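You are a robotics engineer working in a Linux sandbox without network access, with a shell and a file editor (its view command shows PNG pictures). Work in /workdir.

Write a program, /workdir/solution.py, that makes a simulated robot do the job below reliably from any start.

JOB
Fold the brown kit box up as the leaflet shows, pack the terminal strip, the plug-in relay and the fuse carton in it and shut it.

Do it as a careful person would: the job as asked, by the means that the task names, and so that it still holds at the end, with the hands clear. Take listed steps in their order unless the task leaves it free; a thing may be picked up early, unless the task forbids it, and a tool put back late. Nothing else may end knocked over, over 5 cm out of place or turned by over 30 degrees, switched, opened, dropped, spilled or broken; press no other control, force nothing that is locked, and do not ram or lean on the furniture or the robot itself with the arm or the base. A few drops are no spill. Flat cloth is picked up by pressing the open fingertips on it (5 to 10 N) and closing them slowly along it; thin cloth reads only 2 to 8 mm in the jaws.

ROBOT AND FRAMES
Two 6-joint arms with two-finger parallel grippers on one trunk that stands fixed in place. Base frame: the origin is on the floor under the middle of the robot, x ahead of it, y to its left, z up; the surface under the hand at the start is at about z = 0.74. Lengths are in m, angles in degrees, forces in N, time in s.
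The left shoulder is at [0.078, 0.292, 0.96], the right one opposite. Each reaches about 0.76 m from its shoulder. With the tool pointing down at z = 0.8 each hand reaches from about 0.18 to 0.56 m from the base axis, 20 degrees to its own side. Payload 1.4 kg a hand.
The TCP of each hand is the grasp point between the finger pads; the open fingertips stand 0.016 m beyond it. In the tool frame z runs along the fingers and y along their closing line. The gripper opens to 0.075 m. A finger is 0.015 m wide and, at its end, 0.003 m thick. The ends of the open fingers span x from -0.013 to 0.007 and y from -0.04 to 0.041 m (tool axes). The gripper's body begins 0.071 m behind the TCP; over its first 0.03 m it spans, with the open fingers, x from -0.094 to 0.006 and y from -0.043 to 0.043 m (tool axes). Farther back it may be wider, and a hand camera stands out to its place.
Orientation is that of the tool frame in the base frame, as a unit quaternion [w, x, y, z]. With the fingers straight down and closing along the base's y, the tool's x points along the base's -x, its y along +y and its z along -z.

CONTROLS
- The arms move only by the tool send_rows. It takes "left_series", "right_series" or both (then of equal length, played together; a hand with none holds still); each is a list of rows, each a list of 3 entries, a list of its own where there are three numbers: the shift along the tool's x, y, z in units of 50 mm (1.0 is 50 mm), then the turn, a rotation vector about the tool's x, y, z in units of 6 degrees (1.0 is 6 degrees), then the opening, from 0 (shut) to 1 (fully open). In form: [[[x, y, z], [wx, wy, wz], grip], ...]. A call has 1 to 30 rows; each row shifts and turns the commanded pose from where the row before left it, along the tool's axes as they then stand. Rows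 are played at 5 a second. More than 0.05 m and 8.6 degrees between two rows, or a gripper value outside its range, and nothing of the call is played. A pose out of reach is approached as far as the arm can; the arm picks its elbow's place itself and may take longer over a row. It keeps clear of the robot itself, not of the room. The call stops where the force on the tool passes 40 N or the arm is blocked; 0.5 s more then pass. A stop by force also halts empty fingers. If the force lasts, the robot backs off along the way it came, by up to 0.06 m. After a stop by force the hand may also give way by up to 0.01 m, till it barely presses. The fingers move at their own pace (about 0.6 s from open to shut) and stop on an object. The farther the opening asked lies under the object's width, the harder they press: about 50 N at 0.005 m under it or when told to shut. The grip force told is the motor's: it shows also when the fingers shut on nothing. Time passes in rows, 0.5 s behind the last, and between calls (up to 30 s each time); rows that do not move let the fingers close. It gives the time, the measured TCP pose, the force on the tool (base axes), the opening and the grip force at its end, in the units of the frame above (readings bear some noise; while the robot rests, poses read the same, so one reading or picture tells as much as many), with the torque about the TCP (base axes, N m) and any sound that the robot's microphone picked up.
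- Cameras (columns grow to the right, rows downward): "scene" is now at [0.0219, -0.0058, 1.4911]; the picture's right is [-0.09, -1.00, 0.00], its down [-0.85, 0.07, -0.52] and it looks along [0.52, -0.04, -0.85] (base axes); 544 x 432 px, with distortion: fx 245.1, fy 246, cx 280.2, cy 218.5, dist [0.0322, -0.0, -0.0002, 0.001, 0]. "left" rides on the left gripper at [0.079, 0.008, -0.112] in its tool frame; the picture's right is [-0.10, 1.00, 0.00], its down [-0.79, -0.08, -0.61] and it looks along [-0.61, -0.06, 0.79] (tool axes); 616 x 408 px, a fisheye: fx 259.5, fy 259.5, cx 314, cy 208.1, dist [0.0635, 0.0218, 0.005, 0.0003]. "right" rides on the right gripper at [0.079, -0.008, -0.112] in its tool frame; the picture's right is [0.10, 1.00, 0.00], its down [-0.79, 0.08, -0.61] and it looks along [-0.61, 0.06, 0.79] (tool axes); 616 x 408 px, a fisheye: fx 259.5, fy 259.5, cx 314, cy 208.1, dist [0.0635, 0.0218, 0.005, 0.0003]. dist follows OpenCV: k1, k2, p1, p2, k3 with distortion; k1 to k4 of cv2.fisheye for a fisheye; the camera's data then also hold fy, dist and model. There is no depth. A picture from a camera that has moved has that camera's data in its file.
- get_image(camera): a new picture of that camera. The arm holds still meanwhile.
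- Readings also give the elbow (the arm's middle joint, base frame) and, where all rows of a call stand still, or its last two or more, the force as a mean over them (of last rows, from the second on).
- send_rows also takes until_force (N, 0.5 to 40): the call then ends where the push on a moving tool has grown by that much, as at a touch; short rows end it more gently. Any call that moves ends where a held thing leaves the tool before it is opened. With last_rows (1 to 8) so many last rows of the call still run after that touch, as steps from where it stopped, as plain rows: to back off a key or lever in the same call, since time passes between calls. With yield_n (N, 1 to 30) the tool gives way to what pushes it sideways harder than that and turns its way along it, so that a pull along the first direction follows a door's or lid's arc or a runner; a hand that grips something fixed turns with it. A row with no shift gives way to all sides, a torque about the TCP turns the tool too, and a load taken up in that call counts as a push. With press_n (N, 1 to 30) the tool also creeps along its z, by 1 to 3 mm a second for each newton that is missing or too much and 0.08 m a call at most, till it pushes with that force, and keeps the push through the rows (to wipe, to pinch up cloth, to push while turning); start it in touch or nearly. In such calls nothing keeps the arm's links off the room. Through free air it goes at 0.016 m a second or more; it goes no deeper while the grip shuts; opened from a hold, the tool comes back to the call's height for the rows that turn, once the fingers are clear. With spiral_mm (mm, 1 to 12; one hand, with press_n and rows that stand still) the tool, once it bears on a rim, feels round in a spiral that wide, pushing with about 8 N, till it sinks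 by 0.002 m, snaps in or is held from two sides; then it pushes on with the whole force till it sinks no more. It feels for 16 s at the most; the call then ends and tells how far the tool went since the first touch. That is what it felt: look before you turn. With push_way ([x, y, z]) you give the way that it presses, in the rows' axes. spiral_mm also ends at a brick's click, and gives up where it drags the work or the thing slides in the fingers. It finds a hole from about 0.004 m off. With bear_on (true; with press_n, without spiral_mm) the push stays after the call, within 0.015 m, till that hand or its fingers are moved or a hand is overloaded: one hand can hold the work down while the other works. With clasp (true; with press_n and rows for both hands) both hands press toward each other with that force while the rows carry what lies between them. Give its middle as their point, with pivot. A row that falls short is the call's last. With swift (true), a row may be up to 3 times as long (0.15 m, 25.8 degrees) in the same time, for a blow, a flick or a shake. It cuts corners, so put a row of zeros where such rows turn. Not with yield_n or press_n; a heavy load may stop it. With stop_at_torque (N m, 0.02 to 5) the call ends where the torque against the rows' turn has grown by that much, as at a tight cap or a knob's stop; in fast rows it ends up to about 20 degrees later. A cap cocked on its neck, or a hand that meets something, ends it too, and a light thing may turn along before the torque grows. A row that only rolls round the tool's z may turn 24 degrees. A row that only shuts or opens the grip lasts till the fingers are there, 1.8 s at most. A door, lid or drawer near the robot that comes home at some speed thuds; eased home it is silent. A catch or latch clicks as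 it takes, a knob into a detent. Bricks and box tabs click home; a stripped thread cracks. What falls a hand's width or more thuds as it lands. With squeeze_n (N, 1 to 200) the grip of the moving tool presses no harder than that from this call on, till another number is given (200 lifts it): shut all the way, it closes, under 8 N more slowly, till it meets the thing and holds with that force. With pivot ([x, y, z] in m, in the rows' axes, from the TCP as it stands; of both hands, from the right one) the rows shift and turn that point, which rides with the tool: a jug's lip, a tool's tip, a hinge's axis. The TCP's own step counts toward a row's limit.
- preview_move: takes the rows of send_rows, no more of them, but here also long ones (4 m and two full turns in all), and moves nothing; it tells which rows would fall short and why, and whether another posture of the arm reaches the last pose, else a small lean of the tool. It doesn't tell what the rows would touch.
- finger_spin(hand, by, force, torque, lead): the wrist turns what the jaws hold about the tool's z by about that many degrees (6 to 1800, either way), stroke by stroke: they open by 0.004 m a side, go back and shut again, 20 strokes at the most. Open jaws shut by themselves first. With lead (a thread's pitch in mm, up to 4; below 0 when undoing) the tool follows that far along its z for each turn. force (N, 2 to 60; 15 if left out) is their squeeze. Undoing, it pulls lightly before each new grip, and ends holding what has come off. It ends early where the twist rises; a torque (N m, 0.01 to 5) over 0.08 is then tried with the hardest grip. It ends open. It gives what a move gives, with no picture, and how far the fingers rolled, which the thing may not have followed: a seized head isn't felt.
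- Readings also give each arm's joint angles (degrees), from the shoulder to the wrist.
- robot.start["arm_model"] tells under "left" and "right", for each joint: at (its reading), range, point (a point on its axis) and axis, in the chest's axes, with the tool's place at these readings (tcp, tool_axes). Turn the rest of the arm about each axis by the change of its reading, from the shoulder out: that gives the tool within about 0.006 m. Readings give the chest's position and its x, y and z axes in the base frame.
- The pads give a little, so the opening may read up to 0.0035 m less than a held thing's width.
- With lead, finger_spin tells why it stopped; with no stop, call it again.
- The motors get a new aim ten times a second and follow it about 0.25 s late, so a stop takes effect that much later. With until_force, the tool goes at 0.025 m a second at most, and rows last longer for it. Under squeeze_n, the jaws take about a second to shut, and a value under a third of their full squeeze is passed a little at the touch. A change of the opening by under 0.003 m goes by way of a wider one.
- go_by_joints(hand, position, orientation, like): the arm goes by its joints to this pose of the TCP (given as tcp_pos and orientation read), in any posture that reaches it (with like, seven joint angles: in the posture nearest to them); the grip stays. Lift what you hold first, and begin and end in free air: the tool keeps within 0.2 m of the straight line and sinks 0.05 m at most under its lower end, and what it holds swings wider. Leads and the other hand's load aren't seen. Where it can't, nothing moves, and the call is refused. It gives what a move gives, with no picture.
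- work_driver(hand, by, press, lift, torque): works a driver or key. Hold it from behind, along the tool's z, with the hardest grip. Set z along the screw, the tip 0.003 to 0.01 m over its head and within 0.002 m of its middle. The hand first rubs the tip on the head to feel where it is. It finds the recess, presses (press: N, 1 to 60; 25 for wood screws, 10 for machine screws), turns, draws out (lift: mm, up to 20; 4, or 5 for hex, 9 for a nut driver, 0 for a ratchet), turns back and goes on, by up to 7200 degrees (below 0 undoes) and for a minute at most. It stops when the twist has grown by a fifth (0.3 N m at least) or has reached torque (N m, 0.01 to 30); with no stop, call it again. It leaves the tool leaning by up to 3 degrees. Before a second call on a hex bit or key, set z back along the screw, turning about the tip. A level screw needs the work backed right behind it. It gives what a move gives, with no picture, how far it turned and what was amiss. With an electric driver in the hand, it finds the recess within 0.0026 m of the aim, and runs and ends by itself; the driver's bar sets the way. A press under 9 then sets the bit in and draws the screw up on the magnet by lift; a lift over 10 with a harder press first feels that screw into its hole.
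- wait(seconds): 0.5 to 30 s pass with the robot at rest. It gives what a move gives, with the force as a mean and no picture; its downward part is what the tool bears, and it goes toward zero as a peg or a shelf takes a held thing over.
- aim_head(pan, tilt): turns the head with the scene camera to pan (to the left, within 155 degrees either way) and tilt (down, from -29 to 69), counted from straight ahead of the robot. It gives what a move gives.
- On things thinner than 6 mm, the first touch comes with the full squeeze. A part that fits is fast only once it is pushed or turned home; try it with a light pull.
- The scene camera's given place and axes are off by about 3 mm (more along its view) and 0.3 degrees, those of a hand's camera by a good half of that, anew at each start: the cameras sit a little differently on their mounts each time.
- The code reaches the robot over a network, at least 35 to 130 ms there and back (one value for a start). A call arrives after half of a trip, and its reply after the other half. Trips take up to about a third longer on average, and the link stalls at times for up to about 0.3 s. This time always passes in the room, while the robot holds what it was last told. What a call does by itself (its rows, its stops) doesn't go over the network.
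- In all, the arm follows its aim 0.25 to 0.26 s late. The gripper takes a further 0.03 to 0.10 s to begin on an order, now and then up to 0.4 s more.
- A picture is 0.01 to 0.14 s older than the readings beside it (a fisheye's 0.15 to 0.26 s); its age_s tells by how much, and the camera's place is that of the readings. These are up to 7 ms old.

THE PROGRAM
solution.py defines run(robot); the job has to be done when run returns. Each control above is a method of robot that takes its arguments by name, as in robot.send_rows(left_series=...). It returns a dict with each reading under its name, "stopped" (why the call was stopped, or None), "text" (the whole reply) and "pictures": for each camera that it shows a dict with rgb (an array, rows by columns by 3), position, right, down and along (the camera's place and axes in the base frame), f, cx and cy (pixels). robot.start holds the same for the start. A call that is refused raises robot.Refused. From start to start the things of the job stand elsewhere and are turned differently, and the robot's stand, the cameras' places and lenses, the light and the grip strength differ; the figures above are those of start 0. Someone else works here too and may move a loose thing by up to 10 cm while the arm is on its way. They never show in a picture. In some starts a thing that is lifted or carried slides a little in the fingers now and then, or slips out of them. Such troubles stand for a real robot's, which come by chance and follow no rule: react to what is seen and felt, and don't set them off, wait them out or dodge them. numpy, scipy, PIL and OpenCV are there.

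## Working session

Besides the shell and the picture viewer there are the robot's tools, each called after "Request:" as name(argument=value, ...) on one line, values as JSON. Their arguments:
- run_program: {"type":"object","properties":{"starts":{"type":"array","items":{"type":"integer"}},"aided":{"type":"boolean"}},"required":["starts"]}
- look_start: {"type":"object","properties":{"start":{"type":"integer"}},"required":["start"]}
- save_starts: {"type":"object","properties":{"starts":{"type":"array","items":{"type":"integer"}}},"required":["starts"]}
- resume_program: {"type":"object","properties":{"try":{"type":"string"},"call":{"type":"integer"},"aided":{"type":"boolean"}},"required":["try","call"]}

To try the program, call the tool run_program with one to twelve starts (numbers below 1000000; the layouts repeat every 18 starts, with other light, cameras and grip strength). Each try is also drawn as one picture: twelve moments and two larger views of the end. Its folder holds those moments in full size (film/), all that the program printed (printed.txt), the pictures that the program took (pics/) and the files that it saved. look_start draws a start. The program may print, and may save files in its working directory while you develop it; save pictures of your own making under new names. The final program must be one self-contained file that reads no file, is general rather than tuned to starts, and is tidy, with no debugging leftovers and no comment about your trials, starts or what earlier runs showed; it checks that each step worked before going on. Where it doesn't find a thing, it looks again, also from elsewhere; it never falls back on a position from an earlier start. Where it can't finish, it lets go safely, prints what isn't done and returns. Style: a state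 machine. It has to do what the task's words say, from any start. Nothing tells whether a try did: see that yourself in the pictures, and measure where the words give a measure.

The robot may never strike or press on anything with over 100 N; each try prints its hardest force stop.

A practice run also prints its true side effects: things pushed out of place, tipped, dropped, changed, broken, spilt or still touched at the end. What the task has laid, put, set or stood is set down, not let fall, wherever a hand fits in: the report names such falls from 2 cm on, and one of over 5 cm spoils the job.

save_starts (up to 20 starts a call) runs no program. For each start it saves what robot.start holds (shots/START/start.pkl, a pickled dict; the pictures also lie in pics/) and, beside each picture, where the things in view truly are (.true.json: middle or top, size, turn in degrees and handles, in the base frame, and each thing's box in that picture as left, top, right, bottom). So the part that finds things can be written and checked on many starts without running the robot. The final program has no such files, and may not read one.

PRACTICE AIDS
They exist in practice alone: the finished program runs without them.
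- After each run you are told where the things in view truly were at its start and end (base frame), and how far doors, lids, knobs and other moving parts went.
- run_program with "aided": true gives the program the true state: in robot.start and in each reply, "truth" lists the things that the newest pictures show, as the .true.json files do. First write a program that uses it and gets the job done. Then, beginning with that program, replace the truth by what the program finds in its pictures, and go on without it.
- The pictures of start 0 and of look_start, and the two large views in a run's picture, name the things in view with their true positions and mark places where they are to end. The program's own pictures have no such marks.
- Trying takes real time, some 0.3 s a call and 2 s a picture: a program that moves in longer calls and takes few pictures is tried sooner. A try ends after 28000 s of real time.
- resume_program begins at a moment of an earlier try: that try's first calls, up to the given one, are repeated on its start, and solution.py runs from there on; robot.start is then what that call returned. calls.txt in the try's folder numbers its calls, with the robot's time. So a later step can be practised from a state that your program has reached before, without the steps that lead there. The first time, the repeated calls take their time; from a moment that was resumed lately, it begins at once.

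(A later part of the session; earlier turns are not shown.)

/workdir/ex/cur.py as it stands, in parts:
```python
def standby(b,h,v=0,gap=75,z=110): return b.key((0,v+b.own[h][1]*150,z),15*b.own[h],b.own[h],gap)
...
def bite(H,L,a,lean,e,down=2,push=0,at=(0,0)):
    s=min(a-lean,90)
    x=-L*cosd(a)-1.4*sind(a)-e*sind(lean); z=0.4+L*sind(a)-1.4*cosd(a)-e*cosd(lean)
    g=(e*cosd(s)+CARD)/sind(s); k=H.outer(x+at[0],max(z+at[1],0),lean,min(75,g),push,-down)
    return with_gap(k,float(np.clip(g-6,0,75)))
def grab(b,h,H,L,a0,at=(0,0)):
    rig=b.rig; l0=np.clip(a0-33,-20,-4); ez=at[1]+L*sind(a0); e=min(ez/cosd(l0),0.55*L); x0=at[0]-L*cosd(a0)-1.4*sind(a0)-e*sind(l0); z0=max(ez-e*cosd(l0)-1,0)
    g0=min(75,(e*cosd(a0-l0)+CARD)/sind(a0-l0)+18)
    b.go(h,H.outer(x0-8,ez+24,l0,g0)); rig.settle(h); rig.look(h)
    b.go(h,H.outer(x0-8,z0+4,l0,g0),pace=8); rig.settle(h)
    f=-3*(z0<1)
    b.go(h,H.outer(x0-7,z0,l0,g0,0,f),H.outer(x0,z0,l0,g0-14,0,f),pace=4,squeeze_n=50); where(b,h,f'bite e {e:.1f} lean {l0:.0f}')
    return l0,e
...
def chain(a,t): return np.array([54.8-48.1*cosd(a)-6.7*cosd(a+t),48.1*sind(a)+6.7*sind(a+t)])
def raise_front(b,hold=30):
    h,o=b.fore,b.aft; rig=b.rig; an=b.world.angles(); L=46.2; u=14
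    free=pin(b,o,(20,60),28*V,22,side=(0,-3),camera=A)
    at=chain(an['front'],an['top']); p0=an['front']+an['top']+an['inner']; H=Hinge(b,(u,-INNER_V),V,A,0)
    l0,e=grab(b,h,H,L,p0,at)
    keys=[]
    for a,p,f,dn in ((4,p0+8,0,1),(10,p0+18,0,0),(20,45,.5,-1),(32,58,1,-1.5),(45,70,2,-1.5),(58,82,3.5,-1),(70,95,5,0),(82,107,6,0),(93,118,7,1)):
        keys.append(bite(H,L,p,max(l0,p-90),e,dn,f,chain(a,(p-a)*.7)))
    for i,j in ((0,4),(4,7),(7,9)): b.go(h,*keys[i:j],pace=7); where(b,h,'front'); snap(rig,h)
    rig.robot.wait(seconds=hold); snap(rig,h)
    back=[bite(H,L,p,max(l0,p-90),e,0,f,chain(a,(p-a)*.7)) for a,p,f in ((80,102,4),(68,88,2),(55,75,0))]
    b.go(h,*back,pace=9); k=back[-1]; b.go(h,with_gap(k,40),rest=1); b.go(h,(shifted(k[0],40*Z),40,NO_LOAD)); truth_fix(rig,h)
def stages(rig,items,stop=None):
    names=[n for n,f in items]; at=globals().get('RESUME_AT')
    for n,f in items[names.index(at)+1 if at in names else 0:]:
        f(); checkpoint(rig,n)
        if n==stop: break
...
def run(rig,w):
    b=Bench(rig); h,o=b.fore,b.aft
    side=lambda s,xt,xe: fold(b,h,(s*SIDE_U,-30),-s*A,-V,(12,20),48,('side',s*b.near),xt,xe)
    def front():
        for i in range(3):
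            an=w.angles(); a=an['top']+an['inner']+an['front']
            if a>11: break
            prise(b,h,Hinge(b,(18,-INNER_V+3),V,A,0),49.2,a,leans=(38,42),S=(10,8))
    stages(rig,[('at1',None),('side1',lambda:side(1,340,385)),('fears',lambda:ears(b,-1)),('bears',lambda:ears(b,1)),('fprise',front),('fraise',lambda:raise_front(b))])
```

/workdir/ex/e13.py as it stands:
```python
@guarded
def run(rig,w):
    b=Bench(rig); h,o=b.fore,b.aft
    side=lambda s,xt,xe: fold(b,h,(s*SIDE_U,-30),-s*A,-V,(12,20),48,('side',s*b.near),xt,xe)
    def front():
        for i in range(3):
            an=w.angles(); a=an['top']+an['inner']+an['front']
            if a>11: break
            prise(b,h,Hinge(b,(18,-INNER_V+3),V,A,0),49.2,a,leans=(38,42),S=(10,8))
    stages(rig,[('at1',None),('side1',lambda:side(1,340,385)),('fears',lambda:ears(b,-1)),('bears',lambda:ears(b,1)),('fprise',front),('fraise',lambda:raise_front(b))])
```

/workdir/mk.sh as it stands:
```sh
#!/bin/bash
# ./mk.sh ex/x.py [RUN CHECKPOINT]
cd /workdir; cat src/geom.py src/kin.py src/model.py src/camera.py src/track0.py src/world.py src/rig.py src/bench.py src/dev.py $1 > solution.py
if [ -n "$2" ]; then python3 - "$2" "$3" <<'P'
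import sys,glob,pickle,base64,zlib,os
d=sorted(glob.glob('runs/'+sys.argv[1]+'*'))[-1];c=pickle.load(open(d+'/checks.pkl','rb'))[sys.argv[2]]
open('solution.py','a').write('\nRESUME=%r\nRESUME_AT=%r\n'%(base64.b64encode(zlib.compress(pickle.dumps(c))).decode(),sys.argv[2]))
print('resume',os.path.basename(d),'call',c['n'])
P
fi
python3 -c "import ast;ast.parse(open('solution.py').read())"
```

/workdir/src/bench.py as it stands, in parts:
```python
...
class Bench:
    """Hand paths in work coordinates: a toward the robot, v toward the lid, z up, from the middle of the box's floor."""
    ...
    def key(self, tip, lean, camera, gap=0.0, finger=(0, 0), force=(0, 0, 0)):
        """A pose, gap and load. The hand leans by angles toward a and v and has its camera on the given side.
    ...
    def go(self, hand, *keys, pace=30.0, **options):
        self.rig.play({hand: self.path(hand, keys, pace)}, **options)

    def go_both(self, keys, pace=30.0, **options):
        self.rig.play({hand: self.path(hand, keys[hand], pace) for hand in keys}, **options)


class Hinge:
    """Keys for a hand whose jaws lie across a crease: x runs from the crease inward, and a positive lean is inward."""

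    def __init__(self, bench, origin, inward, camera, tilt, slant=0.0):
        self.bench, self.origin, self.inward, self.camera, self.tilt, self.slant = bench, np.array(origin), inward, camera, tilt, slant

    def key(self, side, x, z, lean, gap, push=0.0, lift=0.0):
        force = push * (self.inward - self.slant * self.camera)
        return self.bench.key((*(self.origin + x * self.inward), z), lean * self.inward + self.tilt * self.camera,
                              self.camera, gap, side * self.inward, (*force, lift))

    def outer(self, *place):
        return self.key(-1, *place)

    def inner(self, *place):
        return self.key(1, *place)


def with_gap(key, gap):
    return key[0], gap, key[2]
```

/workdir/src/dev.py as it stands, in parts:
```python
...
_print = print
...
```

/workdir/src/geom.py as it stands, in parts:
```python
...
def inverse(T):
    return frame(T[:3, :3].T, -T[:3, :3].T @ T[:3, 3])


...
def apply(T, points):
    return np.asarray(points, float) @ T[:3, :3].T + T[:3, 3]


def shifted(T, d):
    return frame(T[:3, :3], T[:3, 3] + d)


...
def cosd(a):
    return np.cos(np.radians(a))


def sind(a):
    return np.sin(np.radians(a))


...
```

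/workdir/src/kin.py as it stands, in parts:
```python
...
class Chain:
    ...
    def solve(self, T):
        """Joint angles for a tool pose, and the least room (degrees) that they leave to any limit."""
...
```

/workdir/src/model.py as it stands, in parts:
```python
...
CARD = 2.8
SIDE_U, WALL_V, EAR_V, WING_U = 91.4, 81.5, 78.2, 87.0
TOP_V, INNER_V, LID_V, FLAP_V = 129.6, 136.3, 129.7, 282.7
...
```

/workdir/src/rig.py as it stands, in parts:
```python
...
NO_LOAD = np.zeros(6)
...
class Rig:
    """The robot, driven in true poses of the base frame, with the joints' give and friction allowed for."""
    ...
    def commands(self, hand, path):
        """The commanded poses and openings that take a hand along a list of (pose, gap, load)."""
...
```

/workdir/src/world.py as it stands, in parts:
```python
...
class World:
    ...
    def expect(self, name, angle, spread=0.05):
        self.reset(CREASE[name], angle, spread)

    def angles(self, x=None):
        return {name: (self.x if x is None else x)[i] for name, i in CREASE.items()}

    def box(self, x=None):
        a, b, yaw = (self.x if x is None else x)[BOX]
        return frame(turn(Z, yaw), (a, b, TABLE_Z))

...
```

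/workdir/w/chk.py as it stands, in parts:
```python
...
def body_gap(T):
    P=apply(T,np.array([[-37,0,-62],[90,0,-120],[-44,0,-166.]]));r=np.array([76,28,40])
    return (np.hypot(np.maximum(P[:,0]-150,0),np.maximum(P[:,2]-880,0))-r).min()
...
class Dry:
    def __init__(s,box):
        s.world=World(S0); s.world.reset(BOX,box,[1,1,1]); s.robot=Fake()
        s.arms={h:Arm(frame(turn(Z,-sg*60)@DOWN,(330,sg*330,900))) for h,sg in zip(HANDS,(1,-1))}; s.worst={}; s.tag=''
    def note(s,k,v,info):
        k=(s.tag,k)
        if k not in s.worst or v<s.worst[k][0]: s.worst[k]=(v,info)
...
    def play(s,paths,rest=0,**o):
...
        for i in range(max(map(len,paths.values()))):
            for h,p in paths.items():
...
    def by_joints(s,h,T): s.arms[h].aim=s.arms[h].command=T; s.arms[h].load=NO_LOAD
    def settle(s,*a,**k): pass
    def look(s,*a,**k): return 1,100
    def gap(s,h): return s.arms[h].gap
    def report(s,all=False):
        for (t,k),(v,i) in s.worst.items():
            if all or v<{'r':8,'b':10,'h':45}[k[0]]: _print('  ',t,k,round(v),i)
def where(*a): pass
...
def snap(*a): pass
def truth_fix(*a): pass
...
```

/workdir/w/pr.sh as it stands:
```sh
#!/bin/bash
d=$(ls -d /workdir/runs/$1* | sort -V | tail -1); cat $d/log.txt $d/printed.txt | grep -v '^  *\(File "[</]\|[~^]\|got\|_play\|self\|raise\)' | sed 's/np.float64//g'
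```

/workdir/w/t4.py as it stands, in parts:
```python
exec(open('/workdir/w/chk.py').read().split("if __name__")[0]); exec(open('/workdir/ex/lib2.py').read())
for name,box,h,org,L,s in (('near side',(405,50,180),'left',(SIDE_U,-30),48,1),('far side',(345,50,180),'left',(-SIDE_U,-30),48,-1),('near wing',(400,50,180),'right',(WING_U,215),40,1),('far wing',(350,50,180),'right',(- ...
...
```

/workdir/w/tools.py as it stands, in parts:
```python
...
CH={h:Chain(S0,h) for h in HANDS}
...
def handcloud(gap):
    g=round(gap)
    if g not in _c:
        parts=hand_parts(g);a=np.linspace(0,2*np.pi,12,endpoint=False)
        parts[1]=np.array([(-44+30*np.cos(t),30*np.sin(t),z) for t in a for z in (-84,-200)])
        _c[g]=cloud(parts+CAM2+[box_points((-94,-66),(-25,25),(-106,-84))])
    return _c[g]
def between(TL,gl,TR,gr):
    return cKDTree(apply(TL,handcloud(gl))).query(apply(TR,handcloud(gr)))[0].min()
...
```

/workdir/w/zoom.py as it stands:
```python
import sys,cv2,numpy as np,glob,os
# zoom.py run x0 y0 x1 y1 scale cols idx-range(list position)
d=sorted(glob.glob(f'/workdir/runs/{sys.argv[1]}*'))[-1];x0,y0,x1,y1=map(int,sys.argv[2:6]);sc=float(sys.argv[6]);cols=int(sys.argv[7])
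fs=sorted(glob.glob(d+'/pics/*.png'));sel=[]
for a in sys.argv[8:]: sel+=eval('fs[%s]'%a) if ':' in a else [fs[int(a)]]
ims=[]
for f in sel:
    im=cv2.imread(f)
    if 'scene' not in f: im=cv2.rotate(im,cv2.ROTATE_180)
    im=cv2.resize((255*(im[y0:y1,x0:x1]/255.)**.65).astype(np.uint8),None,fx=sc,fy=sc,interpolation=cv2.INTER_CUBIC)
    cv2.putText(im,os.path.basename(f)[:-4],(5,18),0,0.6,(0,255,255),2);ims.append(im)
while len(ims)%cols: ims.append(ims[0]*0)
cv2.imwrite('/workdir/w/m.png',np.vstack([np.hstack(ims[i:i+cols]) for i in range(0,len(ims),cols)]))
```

```bash
cd /workdir; python3 - <<'E'
s=open('w/chk.py').read()
a=s.index('    def play(s,paths'); b=s.index('    def by_joints')
s=s[:a]+'''    joints_for,commands,line,move=Rig.joints_for,Rig.commands,Rig.line,Rig.move
    def joints(s,h): return s.world.chains[h].solve(s.arms[h].aim)[0]
    def play(s,paths,rest=0,**o):
        C={h:s.commands(h,p) for h,p in paths.items()}
        for i in range(max(map(len,paths.values()))):
            for h,p in paths.items():
                a=s.arms[h]; a.aim,a.gap,a.load=p[min(i,len(p)-1)]; a.command=C[h][min(i,len(p)-1)][0]
                ch=s.world.chains[h]; q,r=ch.solve(a.command); at=apply(inverse(s.world.box())@a.aim,[0,0,16])
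                s.note('room '+h[0],min(r,q[2]-35),(np.round(at),np.round(q)));s.note('body '+h[0],body_gap(a.command),np.round(at))
            if i%2==0 or i==len(p)-1:
                L,R=s.arms['left'],s.arms['right']; gl,gr=round(L.gap/15)*15,round(R.gap/15)*15
                s.note('hands',min(between(L.aim,gl,R.aim,gr),between(L.command,gl,R.command,gr)),np.round(at))
'''+s[b:]
s=s.replace("s.arms[h].aim=T;","s.arms[h].aim=s.arms[h].command=T;")
open('w/chk.py','w').write(s)
E
python3 w/chk.py /tmp/d.py "[(380,50,184)]" all
python3 - <<'E'
s=open('/workdir/ex/lib2.py').read()
a=s.index('def raise_front('); b=s.index('def stages(')
s=s[:a]+'''def brace(b,o,p,lean,N,camera=A):
    K=lambda z,f=(0,0,0): b.key((*p,z),lean*b.own[o],camera,0,force=f)
    b.go(o,K(90),K(10)); b.go(o,K(2),K(CARD,(0,0,-N)),pace=4); pose=b.rig.arms[o].aim
    def bias(f): b.go(o,(pose,0,K(CARD,(0,f,-N))[2]))
    return bias,lambda: b.go(o,(pose,0,K(0)[2]),(shifted(pose,95*Z),0,K(0)[2]))
def raise_front(b,hold=30):
    h,o=b.fore,b.aft; rig=b.rig; an=b.world.angles(); L=46.2; u=14
    bias,free=brace(b,o,(20,60),38,19)
    at=chain(an['front'],an['top']); p0=an['front']+an['top']+an['inner']; H=Hinge(b,(u,-INNER_V),V,A,0)
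    l0,e=grab(b,h,H,L,p0,at)
    keys=[]
    for a,p,f,dn in ((2,p0+8,0,1),(6,p0+18,0,1),(14,45,.5,0),(24,58,1.5,0),(38,70,2.5,0),(54,82,4,0),(68,92,5.5,0),(82,101,6.5,0),(94,110,7.5,1)):
        keys.append(bite(H,L,p,max(l0,p-90),e,dn,f,chain(a,(p-a)*.7)))
    for i,j,f in ((0,4,2),(4,7,4),(7,9,6)): bias(-f); b.go(h,*keys[i:j],pace=7); where(b,h,'front'); snap(rig,h)
    rig.robot.wait(seconds=hold); snap(rig,h); bias(-3)
    back=[bite(H,L,p,max(l0,p-90),e,0,f,chain(a,(p-a)*.7)) for a,p,f in ((80,97,4),(68,85,2),(55,72,0))]
    b.go(h,*back,pace=9); k=back[-1]; b.go(h,with_gap(k,40),rest=1); b.go(h,(shifted(k[0],40*Z),40,NO_LOAD)); free(); truth_fix(rig,h)
def roll_front(b):
    h,o=b.fore,b.aft; rig=b.rig; an=b.world.angles(); u=12
    bias,free=brace(b,o,(20,60),38,19); H=Hinge(b,(u,-WALL_V),V,A,0)
    def K(a,p,lean,f,dn,off=0,r=33):
        x,z=chain(a,min((p-a)*.65,100))+[-54.8,1.4]+r*np.array([-cosd(p),sind(p)])-(1.4+off)*np.array([sind(p),cosd(p)])
        return H.inner(x,z,lean,50 if p<165 else (x+1.4)/cosd(lean),f,-dn)
    a0=an['front']; p0=a0+an['top']+an['inner']
    k=K(a0,p0,-40,0,0,18); b.go(h,(shifted(k[0],40*Z-30*b.world.box()[:3,1]),50,k[2]),k); rig.settle(h); rig.look(h); bias(-2)
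    for keys in ([K(a0,p0,-40,0,0,3),K(a0+8,p0+15,-40,1.5,-.5),K(72,105,-40,3,0),K(80,125,-40,4,1.5)],
                 [K(85,145,-40,4,3.5),K(88,165,-36,3.5,6),K(90,180,-26,3,8)],
                 [K(90,195,-12,2,10),K(90,210,-2,1,10),K(90,225,0,0,9)],
                 [K(90,240,0,0,7),K(90,255,0,0,4),with_gap(K(90,270,0,0,2),0)]):
        b.go(h,*keys,pace=6,rest=1); where(b,h,'roll'); snap(rig,h)
    rig.robot.wait(seconds=2); snap(rig,h)
    b.go(h,H.inner(20,16,0,36),rest=2); snap(rig,h); b.go(h,H.inner(20,90,0,36)); free(); truth_fix(rig,h)
'''+s[b:]
open('/workdir/ex/lib2.py','w').write(s)
E
sed -i "s/('fraise',lambda:raise_front(b))\])/('fraise',lambda:raise_front(b)),('froll',lambda:roll_front(b))])/" ex/e13.py
cat > /tmp/d.py <<'E'
exec(open('/workdir/ex/lib2.py').read())
def run(rig,w):
    b=Bench(rig); h,o=b.fore,b.aft
    w.expect('top',13); b.go_both({h:[standby(b,h)],o:[standby(b,o,120)]})
    rig.tag='fr'; raise_front(b); w.expect('front',55); rig.tag='roll'; roll_front(b)
E
python3 w/chk.py /tmp/d.py "[(380,50,184)]" all; cat ex/lib2.py ex/e13.py > ex/cur.py; ./mk.sh ex/cur.py 039 fprise
```

```text
(380, 50, 184)
   fe room l 23 (array([  97., -105.,   57.]), array([ 26.,  11., 135.,  34.,  90.,  95.]))
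   fe body l 45 [ 65. -76.  27.]
   fe hands 74 [ 72. -60.  27.]
   fe room r 29 (array([ 62., 322., 133.]), array([  8.,  15., 109.,  59.,  84., -41.]))
   fe body r 104 [ -0. 108.   4.]
   be room r 5 (array([-97., 114.,  72.]), array([ 35.,  65.,  40.,  75.,  90., -59.]))
   be body r 55 [65. 81. 27.]
   be hands 74 [72. 60. 27.]
   be room l 39 (array([   1., -137.,  108.]), array([ 15.,  20., 108.,  49.,  72., -44.]))
   be body l 85 [   0. -108.    4.]
   fr room r 35 (array([  3., 238., 108.]), array([ 17.,  24., 101.,  53.,  73., -63.]))
   fr body r 76 [20. 60.  4.]
   fr hands 53 [ 14. -61.  86.]
   fr room l 14 (array([ 14., -61.,  86.]), array([ 40.,  52.,  66.,  74., 106.,  47.]))
   fr body l 79 [  14. -164.    6.]
(380, 50, 184)
    room l 33 (array([  24., -256.,  137.]), array([  5.,   9., 116.,  55.,  87., -60.]))
    body l 138 [  24. -256.  137.]
    room r 32 (array([ 63., 358., 138.]), array([  4.,   9., 114.,  56.,  87., -62.]))
    body r 148 [ 63. 358. 138.]
    hands 269 [ -0. 270. 111.]
   fr room r 34 (array([  5., 225., 107.]), array([ 17.,  27.,  99.,  54.,  70., -58.]))
   fr body r 77 [20. 60.  5.]
   fr hands 84 [ 14. -65.  87.]
   fr room l 24 (array([ 14., -65.,  87.]), array([ 37.,  45.,  76.,  64., 100.,  43.]))
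   fr body l 79 [  14. -164.    6.]
   roll room r 53 (array([20., 60., 92.]), array([ 27.,  34., 103.,  27.,  55.,  29.]))
   roll body r 77 [20. 60.  5.]
   roll hands 94 [ 12. -67.  27.]
   roll room l 35 (array([ 12., -79.,  90.]), array([26., 30., 96., 53., 90., 29.]))
   roll body l 82 [  12. -162.   56.]
resume 039_start1 call 293
```

Request:
resume_program(try="039_start1", call=293, aided=true)

```text
start 1: the program ran to its end; ended at 593 s after 55 calls; force stops 0; side effects: none; picture: runs/040_start1/film.png
truly, at the start (base frame, m): brown kit box middle [0.376, 0.073, 0.741], turned -179.0 degrees; terminal strip middle [0.473, 0.29, 0.75], turned 171.0 degrees; brown kit box inside top [0.376, 0.071, 0.743], turned -179.0 degrees; plug-in relay middle [0.428, 0.355, 0.75], turned -50.0 degrees; fuse carton middle [0.4, -0.413, 0.75], turned -79.0 degrees; brown kit box right back ear middle [0.263, -0.035, 0.741], turned to 0.0 degrees (shut 90.0, open 0.0); brown kit box right lid wing middle [0.275, -0.139, 0.741], turned to 0.0 degrees (shut 90.0, open 0.0); brown kit box back wall middle [0.378, -0.033, 0.741], turned to -0.0 degrees (shut 90.0, open 0.0); brown kit box lid middle [0.38, -0.134, 0.741], turned to 0.0 degrees (shut 90.0, open 0.0); brown kit box right side middle [0.26, 0.07, 0.741], turned to 0.0 degrees (shut 90.0, open 0.0); brown kit box lid flap middle [0.382, -0.23, 0.741], turned to 0.0 degrees (shut 90.0, open 0.0); brown kit box left lid wing middle [0.486, -0.134, 0.741], turned to 0.0 degrees (shut 90.0, open 0.0); brown kit box left back ear middle [0.493, -0.03, 0.741], turned to 0.0 degrees (shut 90.0, open 0.0); brown kit box right front ear middle [0.258, 0.178, 0.741], turned to -0.0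 degrees (shut 90.0, open 0.0); brown kit box left side middle [0.491, 0.075, 0.741], turned to 0.0 degrees (shut 90.0, open 0.0); brown kit box front wall middle [0.373, 0.178, 0.741], turned to -0.0 degrees (shut 90.0, open 0.0)
truly, at the end (base frame, m): brown kit box middle [0.38, 0.056, 0.741], turned -176.0 degrees; terminal strip middle [0.473, 0.29, 0.75], turned 171.0 degrees; brown kit box inside top [0.38, 0.054, 0.743], turned -176.0 degrees; plug-in relay middle [0.428, 0.355, 0.75], turned -50.0 degrees; fuse carton middle [0.4, -0.413, 0.75], turned -79.0 degrees; brown kit box inner wall middle [0.373, 0.154, 0.809], turned to 13.4 degrees (shut 90.0, open 0.0); brown kit box wall top middle [0.372, 0.164, 0.784], turned to 47.0 degrees (shut 90.0, open 0.0); brown kit box front wall middle [0.373, 0.151, 0.761], turned to 54.0 degrees (shut 90.0, open 0.0); brown kit box right front ear middle [0.307, 0.132, 0.77], turned to 83.2 degrees (shut 90.0, open 0.0); brown kit box right back ear middle [0.317, -0.031, 0.77], turned to 83.0 degrees (shut 90.0, open 0.0); brown kit box left front ear middle [0.44, 0.143, 0.769], turned to 81.5 degrees (shut 90.0, open 0.0); brown kit box back wall middle [0.388, -0.05, 0.742], turned to 0.1 degrees (shut 90.0, open 0.0); brown kit box left back ear middle [0.454, -0.022, 0.769], turned to 81.0 degrees (shut 90.0, open 0.0); brown kit box right side middle [0.284, 0.049, 0.765], turned to 79.9 degrees (shut 90.0, open 0.0); brown kit box left side middle [0.475, 0.063, 0.765], turned to 81.6 degrees (shut 90.0, open 0.0); brown kit box lid middle [0.395, -0.15, 0.742], turned to -0.1 degrees (shut 90.0, open 0.0)
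truly, parts that move: brown kit box right back ear turns from 90 (shut) to 0 (open) degrees: 0 at the start, -1.4 to 139.5 on the way, 83 at the end; brown kit box right lid wing turns from 90 (shut) to 0 (open) degrees: 0 at the start, 0 to 0.3 on the way, 0.3 at the end; brown kit box back wall turns from 90 (shut) to 0 (open) degrees: -0 at the start, -0.6 to 0.9 on the way, 0.1 at the end; brown kit box lid turns from 90 (shut) to 0 (open) degrees: 0 at the start, -0.3 to 0.1 on the way, -0.1 at the end; brown kit box right side turns from 90 (shut) to 0 (open) degrees: 0 at the start, 0 to 90 on the way, 79.9 at the end; brown kit box lid flap turns from 90 (shut) to 0 (open) degrees: 0 at the start, 0 to 0.2 on the way, 0.1 at the end; brown kit box left lid wing turns from 90 (shut) to 0 (open) degrees: 0 at the start, 0 to 1.3 on the way, 1.1 at the end; brown kit box left back ear turns from 90 (shut) to 0 (open) degrees: 0 at the start, -1.1 to 136.5 on the way, 81 at the end
```

```bash
cd /workdir; w/pr.sh; python3 w/zoom.py $(ls runs | tail -1 | cut -c1-3) 90 30 530 408 0.9 4 -12:
```

```text
#305 bite e 11.6 lean -20 left tip [  13.7 -180.3    2.1] off [-0.3 -2.7  1.1] gap 27.7 q [  2  32 121  23  69   9]
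#307 front left tip [  13.7 -148.4   54.5] off [-0.3  3.2  1. ] gap 2.8 q [  4  25 119  31  67  11]
#308  left truth ([0.379, 0.056, 0.741], -176.0, 0) {'front': 14.5, 'top': 37.4, 'inner': 13.8, 's+': 79.8, 'fe+': 83.0, 'be+': 83.1, 's-': 81.6, 'fe-': 77.6, 'be-': 81.1}
#310 front left tip [ 15.4 -94.9  91.5] off [1.4 5.4 5.1] gap 2.8 q [ 23  27 103  49  88  29]
#311  left truth ([0.379, 0.056, 0.741], -176.0, 0) {'front': 64.1, 'top': 27.2, 'inner': 3.7, 's+': 79.7, 'fe+': 83.2, 'be+': 83.1, 's-': 78.4, 'fe-': 82.6, 'be-': 81.1}
#313 front left tip [ 17.3 -54.4  91.9] off [ 3.3 11.5  3. ] gap 3.4 q [ 34  41  81  67 101  42]
#314  left truth ([0.379, 0.056, 0.741], -176.0, 0) {'front': 93.1, 'top': 22.9, 's+': 78.7, 'fe+': 105.4, 'be+': 83.1, 's-': 77.7, 'fe-': 104.0, 'be-': 81.1}
#316  left truth ([0.379, 0.056, 0.741], -176.0, 0) {'front': 94.0, 'top': 22.9, 'inner': 0.7, 's+': 78.4, 'fe+': 109.8, 'be+': 83.1, 's-': 75.9, 'fe-': 105.9, 'be-': 81.1}
#322  left truth ([0.379, 0.056, 0.741], -176.0, 0) {'front': 51.4, 'top': 18.1, 'inner': 1.4, 's+': 78.4, 'fe+': 83.2, 'be+': 83.1, 's-': 75.7, 'fe-': 77.8, 'be-': 81.1}
== checkpoint fraise at call 324
#332 roll left tip [ 13.6 -66.6  86.4] off [1.6 3.3 1.5] gap 49.6 q [  6  27 121  21  48  15]
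#333  left truth ([0.379, 0.056, 0.741], -176.0, 0) {'front': 91.3, 'top': 22.7, 'inner': 3.2, 's+': 77.7, 'fe+': 94.7, 'be+': 83.1, 's-': 75.6, 'fe-': 95.3, 'be-': 81.1}
#334 roll left tip [ 14.2 -44.7  61.8] off [ 2.2 -1.9  6.1] gap 46.8 q [ 15  29 116  25  63  24]
#335  left truth ([0.379, 0.056, 0.741], -176.0, 0) {'front': 94.2, 'top': 54.4, 'inner': 20.9, 's+': 79.7, 'fe+': 115.5, 'be+': 83.1, 's-': 79.8, 'fe-': 115.3, 'be-': 81.1}
#336 roll left tip [ 15.5 -44.8  57.6] off [ 3.5  5.7 30.2] gap 34.4 q [ 26  34 101  44  85  32]
#337  left truth ([0.379, 0.056, 0.741], -176.0, 0) {'front': 93.2, 'top': 52.2, 'inner': 33.6, 's+': 82.0, 'fe+': 116.4, 'be+': 83.0, 's-': 82.1, 'fe-': 116.2, 'be-': 81.1}
#338 roll left tip [ 12.3 -63.2  56.3] off [ 0.3 10.3 40.9] gap 0.0 q [ 25  33 103  42  85  31]
#339  left truth ([0.38, 0.055, 0.741], -176.0, 0) {'front': 91.7, 'top': 70.9, 'inner': 16.3, 's+': 85.3, 'fe+': 116.5, 'be+': 83.0, 's-': 85.5, 'fe-': 114.6, 'be-': 81.0}
#341  left truth ([0.38, 0.055, 0.741], -176.0, 0) {'front': 91.5, 'top': 71.6, 'inner': 16.3, 's+': 85.7, 'fe+': 116.4, 'be+': 83.0, 's-': 85.8, 'fe-': 114.6, 'be-': 81.0}
#343  left truth ([0.38, 0.055, 0.741], -176.0, 0) {'front': 67.5, 'top': 91.5, 'inner': 18.2, 's+': 90.0, 'fe+': 89.5, 'be+': 83.0, 's-': 90.1, 'fe-': 88.4, 'be-': 81.0}
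#346  left truth ([0.38, 0.056, 0.741], -176.0, 0) {'front': 54.0, 'top': 47.0, 'inner': 13.4, 's+': 79.9, 'fe+': 83.2, 'be+': 83.0, 's-': 81.6, 'fe-': 81.5, 'be-': 81.0}
== checkpoint froll at call 348
```

```bash
cd /workdir; python3 - <<'E'
s=open('/workdir/ex/lib2.py').read()
s=s.replace("((2,p0+8,0,1),(6,p0+18,0,1),(14,45,.5,0),(24,58,1.5,0),(38,70,2.5,0),(54,82,4,0),(68,92,5.5,0),(82,101,6.5,0),(94,110,7.5,1))","((2,p0+8,0,1),(6,p0+18,0,1),(14,45,.5,0),(24,58,1,0),(38,70,1.8,0),(54,82,2.8,0),(68,92,3.6,0),(80,102,4.2,0),(91,113,4.8,1))")
s=s.replace("((0,4,2),(4,7,4),(7,9,6))","((0,4,2),(4,7,3),(7,9,4))")
a=s.index("    for keys in ([K(a0,p0,-40,0,0,3)"); b=s.index("        b.go(h,*keys,pace=6,rest=1); where(b,h,'roll')")
s=s[:a]+'''    for keys in ([K(a0,p0,-40,0,0,3),K(a0+8,p0+12,-40,.6,0),K(70,100,-40,1.2,0),K(78,120,-40,1.6,1)],
                 [K(81,145,-40,1.6,2.5),K(82,165,-36,1.3,4.5),K(83,180,-26,1,6)],
                 [K(84,195,-14,.5,8),K(85,210,-5,0,8)],[K(87,225,0,0,8),K(89,240,0,0,6)],
                 [K(90,255,0,0,4),with_gap(K(90,270,0,0,2),0)]):
'''+s[b:]
s=s.replace("50 if p<165 else (x+1.4)/cosd(lean)","50 if p<165 else (x+1.4+35*cosd(a))/cosd(lean)")
open('/workdir/ex/lib2.py','w').write(s)
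E
cat ex/lib2.py ex/e13.py > ex/cur.py; ./mk.sh ex/cur.py 040 fraise
```

```text
resume 040_start1 call 324
```

Request:
resume_program(try="040_start1", call=324, aided=true)

```text
start 1: the program ran to its end; ended at 595 s after 26 calls; force stops 0; side effects: kit box inner is still touched; picture: runs/041_start1/film.png
truly, at the start (base frame, m): brown kit box middle [0.376, 0.073, 0.741], turned -179.0 degrees; terminal strip middle [0.473, 0.29, 0.75], turned 171.0 degrees; brown kit box inside top [0.376, 0.071, 0.743], turned -179.0 degrees; plug-in relay middle [0.428, 0.355, 0.75], turned -50.0 degrees; fuse carton middle [0.4, -0.413, 0.75], turned -79.0 degrees; brown kit box right back ear middle [0.263, -0.035, 0.741], turned to 0.0 degrees (shut 90.0, open 0.0); brown kit box right lid wing middle [0.275, -0.139, 0.741], turned to 0.0 degrees (shut 90.0, open 0.0); brown kit box back wall middle [0.378, -0.033, 0.741], turned to -0.0 degrees (shut 90.0, open 0.0); brown kit box lid middle [0.38, -0.134, 0.741], turned to 0.0 degrees (shut 90.0, open 0.0); brown kit box right side middle [0.26, 0.07, 0.741], turned to 0.0 degrees (shut 90.0, open 0.0); brown kit box lid flap middle [0.382, -0.23, 0.741], turned to 0.0 degrees (shut 90.0, open 0.0); brown kit box left lid wing middle [0.486, -0.134, 0.741], turned to 0.0 degrees (shut 90.0, open 0.0); brown kit box left back ear middle [0.493, -0.03, 0.741], turned to 0.0 degrees (shut 90.0, open 0.0); brown kit box right front ear middle [0.258, 0.178, 0.741], turned to -0.0 degrees (shut 90.0, open 0.0); brown kit box left side middle [0.491, 0.075, 0.741], turned to 0.0 degrees (shut 90.0, open 0.0); brown kit box front wall middle [0.373, 0.178, 0.741], turned to -0.0 degrees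 (shut 90.0, open 0.0)
truly, at the end (base frame, m): brown kit box middle [0.38, 0.056, 0.741], turned -176.0 degrees; terminal strip middle [0.473, 0.29, 0.75], turned 171.0 degrees; brown kit box inside top [0.38, 0.054, 0.743], turned -176.0 degrees; plug-in relay middle [0.428, 0.355, 0.75], turned -50.0 degrees; fuse carton middle [0.4, -0.413, 0.75], turned -79.0 degrees; brown kit box inner wall middle [0.374, 0.134, 0.807], turned to 9.0 degrees (shut 90.0, open 0.0); brown kit box wall top middle [0.372, 0.154, 0.788], turned to 61.6 degrees (shut 90.0, open 0.0); brown kit box front wall middle [0.373, 0.146, 0.764], turned to 66.9 degrees (shut 90.0, open 0.0); brown kit box right front ear middle [0.307, 0.132, 0.77], turned to 84.1 degrees (shut 90.0, open 0.0); brown kit box right back ear middle [0.317, -0.031, 0.77], turned to 83.0 degrees (shut 90.0, open 0.0); brown kit box left front ear middle [0.439, 0.141, 0.769], turned to 84.9 degrees (shut 90.0, open 0.0); brown kit box back wall middle [0.387, -0.05, 0.742], turned to 0.1 degrees (shut 90.0, open 0.0); brown kit box left back ear middle [0.454, -0.021, 0.769], turned to 81.0 degrees (shut 90.0, open 0.0); brown kit box right side middle [0.284, 0.048, 0.765], turned to 79.9 degrees (shut 90.0, open 0.0); brown kit box left side middle [0.474, 0.063, 0.765], turned to 81.9 degrees (shut 90.0, open 0.0); brown kit box lid middle [0.395, -0.15, 0.742], turned to -0.1 degrees (shut 90.0, open 0.0)
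truly, parts that move: brown kit box right back ear turns from 90 (shut) to 0 (open) degrees: 0 at the start, 0 to 83.1 on the way, 83 at the end; brown kit box right lid wing turns from 90 (shut) to 0 (open) degrees: 0 at the start, 0 to 0.3 on the way, 0.3 at the end; brown kit box back wall turns from 90 (shut) to 0 (open) degrees: -0 at the start, -0 to 0.1 on the way, 0.1 at the end; brown kit box lid turns from 90 (shut) to 0 (open) degrees: 0 at the start, -0.1 to 0 on the way, -0.1 at the end; brown kit box right side turns from 90 (shut) to 0 (open) degrees: 0 at the start, 0 to 90 on the way, 79.9 at the end; brown kit box lid flap turns from 90 (shut) to 0 (open) degrees: 0 at the start, 0 to 0.1 on the way, 0.1 at the end; brown kit box left lid wing turns from 90 (shut) to 0 (open) degrees: 0 at the start, 0 to 1.1 on the way, 1.1 at the end; brown kit box left back ear turns from 90 (shut) to 0 (open) degrees: 0 at the start, 0 to 81.1 on the way, 81 at the end
```

```bash
cd /workdir; w/pr.sh; python3 w/zoom.py $(ls runs | tail -1 | cut -c1-3) 90 30 530 408 0.9 4 -9:-1
```

```text
#332 roll left tip [ 13.5 -75.2  85.7] off [ 1.5 -0.7 -0.4] gap 49.6 q [  5  27 121  23  49  13]
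#333  left truth ([0.379, 0.056, 0.741], -176.0, 0) {'front': 87.3, 'top': 21.2, 'inner': 2.1, 's+': 77.7, 'fe+': 88.9, 'be+': 83.1, 's-': 75.5, 'fe-': 89.1, 'be-': 81.1}
#334 roll left tip [ 13.8 -48.9  62.5] off [ 1.8 -0.1  7. ] gap 43.1 q [ 14  29 116  25  62  23]
#335  left truth ([0.379, 0.056, 0.741], -176.0, 0) {'front': 94.0, 'top': 57.6, 'inner': 14.5, 's+': 79.6, 'fe+': 114.6, 'be+': 83.1, 's-': 79.7, 'fe-': 114.4, 'be-': 81.1}
#336 roll left tip [ 15.  -48.9  59.4] off [ 3.   1.  23.5] gap 37.8 q [ 24  32 105  40  82  30]
#337  left truth ([0.379, 0.056, 0.741], -176.0, 0) {'front': 93.2, 'top': 62.8, 'inner': 17.2, 's+': 82.0, 'fe+': 116.4, 'be+': 83.0, 's-': 82.1, 'fe-': 116.2, 'be-': 81.1}
#338 roll left tip [ 15.  -50.5  56. ] off [ 3.   7.4 35.2] gap 28.6 q [ 25  34 102  42  85  32]
#339  left truth ([0.379, 0.056, 0.741], -176.0, 0) {'front': 92.3, 'top': 65.4, 'inner': 21.4, 's+': 84.3, 'fe+': 116.8, 'be+': 83.0, 's-': 84.4, 'fe-': 116.3, 'be-': 81.1}
#340 roll left tip [ 12.3 -64.   55.3] off [ 0.3  9.5 40. ] gap 0.0 q [ 25  33 103  41  85  31]
#341  left truth ([0.379, 0.056, 0.741], -176.0, 0) {'front': 91.4, 'top': 78.7, 'inner': 8.3, 's+': 86.7, 'fe+': 115.4, 'be+': 83.0, 's-': 86.8, 'fe-': 113.6, 'be-': 81.1}
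#343  left truth ([0.38, 0.056, 0.741], -176.0, 0) {'front': 91.4, 'top': 79.5, 'inner': 8.2, 's+': 87.1, 'fe+': 115.4, 'be+': 83.0, 's-': 87.2, 'fe-': 113.6, 'be-': 81.1}
#345  left truth ([0.38, 0.056, 0.741], -176.0, 0) {'front': 70.4, 'top': 95.8, 'inner': 10.8, 's+': 90.0, 'fe+': 91.3, 'be+': 83.0, 's-': 90.1, 'fe-': 89.4, 'be-': 81.0}
#348  left truth ([0.38, 0.056, 0.741], -176.0, 0) {'front': 67.1, 'top': 61.6, 'inner': 9.0, 's+': 79.9, 'fe+': 84.1, 'be+': 83.0, 's-': 81.9, 'fe-': 84.9, 'be-': 81.0}
== checkpoint froll at call 350
```

```bash
cd /workdir; python3 - <<'E'
s=open('src/bench.py').read()
a=s.index('class Hinge:'); b=s.index('def with_gap')
s=s[:a]+'''class Hinge:
    """Keys for a hand whose jaws lie across a crease: x runs from the crease inward, and a positive lean is inward.
    The tilt is along the crease, toward the camera's side."""

    def __init__(self, bench, origin, inward, camera, tilt):
        self.bench, self.origin, self.inward, self.camera, self.tilt = bench, np.array(origin), inward, camera, tilt

    def key(self, side, x, z, lean, gap, push=0.0, lift=0.0):
        along = np.degrees(np.arctan2(sind(self.tilt), cosd(self.tilt) * cosd(lean)))
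        return self.bench.key((*(self.origin + x * self.inward), z), lean * self.inward + along * self.camera,
                              self.camera, gap, side * self.inward, (*(push * self.inward), lift))

    def outer(self, *place):
        return self.key(-1, *place)

    def inner(self, *place):
        return self.key(1, *place)


'''+s[b:]
open('src/bench.py','w').write(s)
E
cat > w/t4.py <<'E'
exec(open('/workdir/w/chk.py').read().split("if __name__")[0]); exec(open('/workdir/ex/lib2.py').read())
for name,xs,h,org,L,s in (('near side L',(320,350),'left',(SIDE_U,-30),48,1),('near side R',(320,350),'right',(SIDE_U,30),48,1),('far side',(360,400),'left',(-SIDE_U,-30),48,-1),('near wing',(330,360),'right',(WING_U,215),40,1),('far wing',(360,400),'right',(-WING_U,215),40,-1)):
 for x in xs:
  rig=Dry((x,50,180)); b=Bench(rig); out=[]
  for tilt in (20,28,35,42):
    H=Hinge(b,org,-s*A,b.own[h],tilt); k=bite(H,L,153,63,.55*L)
    q,r=CH[h].solve(k[0]); P=apply(k[0],handcloud(3)); out.append(f't{tilt}: {r:4.0f} b{body_gap(k[0]):4.0f} z{P[:,2].min()-740:3.0f} {np.round(q[2:]).astype(int)}')
  _print(name,x,' | '.join(out))
E
python3 w/t4.py
```

```text
near side L 320 t20:   -2 b  98 z  6 [ 72  90  45 -72] | t28:    4 b  99 z  4 [ 79  84  40 -72] | t35:   10 b  98 z  1 [ 85  78  35 -71] | t42:   15 b  96 z -1 [ 91  73  30 -71]
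near side L 350 t20:  -10 b 128 z  6 [ 58  98  46 -73] | t28:   -4 b 129 z  4 [ 66  92  41 -73] | t35:    2 b 128 z  1 [ 73  86  36 -73] | t42:    7 b 126 z -1 [ 80  81  31 -73]
near side R 320 t20:  -10 b  98 z  6 [ 43  98  37 -61] | t28:    4 b  99 z  4 [ 60  84  31 -57] | t35:   16 b  98 z  1 [ 72  72  27 -53] | t42:   20 b  96 z -1 [ 83  58  22 -47]
near side R 350 t20:  -27 b 128 z  6 [ 14 115  38 -63] | t28:   -9 b 129 z  4 [ 40  97  33 -61] | t35:    5 b 128 z  1 [ 57  83  28 -57] | t42:   18 b 126 z -1 [ 70  70  23 -52]
far side 360 t20:   10 b  76 z  6 [144 -78 110 -70] | t28:    2 b  81 z  4 [146 -86  98 -73] | t35:   -3 b  87 z  1 [148 -91  87 -75] | t42:   -7 b  95 z -1 [148 -95  76 -76]
far side 400 t20:   15 b 116 z  6 [137 -73 105 -73] | t28:    9 b 121 z  4 [139 -79  94 -75] | t35:    5 b 127 z  1 [140 -83  83 -77] | t42:    2 b 135 z -1 [141 -86  72 -78]
near wing 330 t20:   -2 b 110 z  4 [ 79  90  55 -80] | t28:    1 b 110 z  2 [ 84  87  50 -82] | t35:    3 b 109 z -0 [ 87  85  46 -83] | t42:    6 b 107 z -3 [ 91  82  41 -85]
near wing 360 t20:  -10 b 140 z  4 [ 66  98  56 -81] | t28:   -7 b 140 z  2 [ 71  95  51 -83] | t35:   -4 b 139 z -0 [ 76  92  46 -84] | t42:   -1 b 137 z -3 [ 80  89  42 -85]
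far wing 360 t20:   -6 b  75 z  4 [154 -94  96 -77] | t28:  -11 b  79 z  2 [156 -99  83 -80] | t35:  -13 b  86 z -0 [ 156 -101   71  -82] | t42:  -13 b  94 z -3 [ 154 -101   58  -84]
far wing 400 t20:    3 b 115 z  4 [147 -85  92 -79] | t28:   -0 b 119 z  2 [148 -88  80 -81] | t35:   -1 b 126 z -0 [148 -89  68 -83] | t42:   -1 b 134 z -3 [146 -89  57 -85]
```

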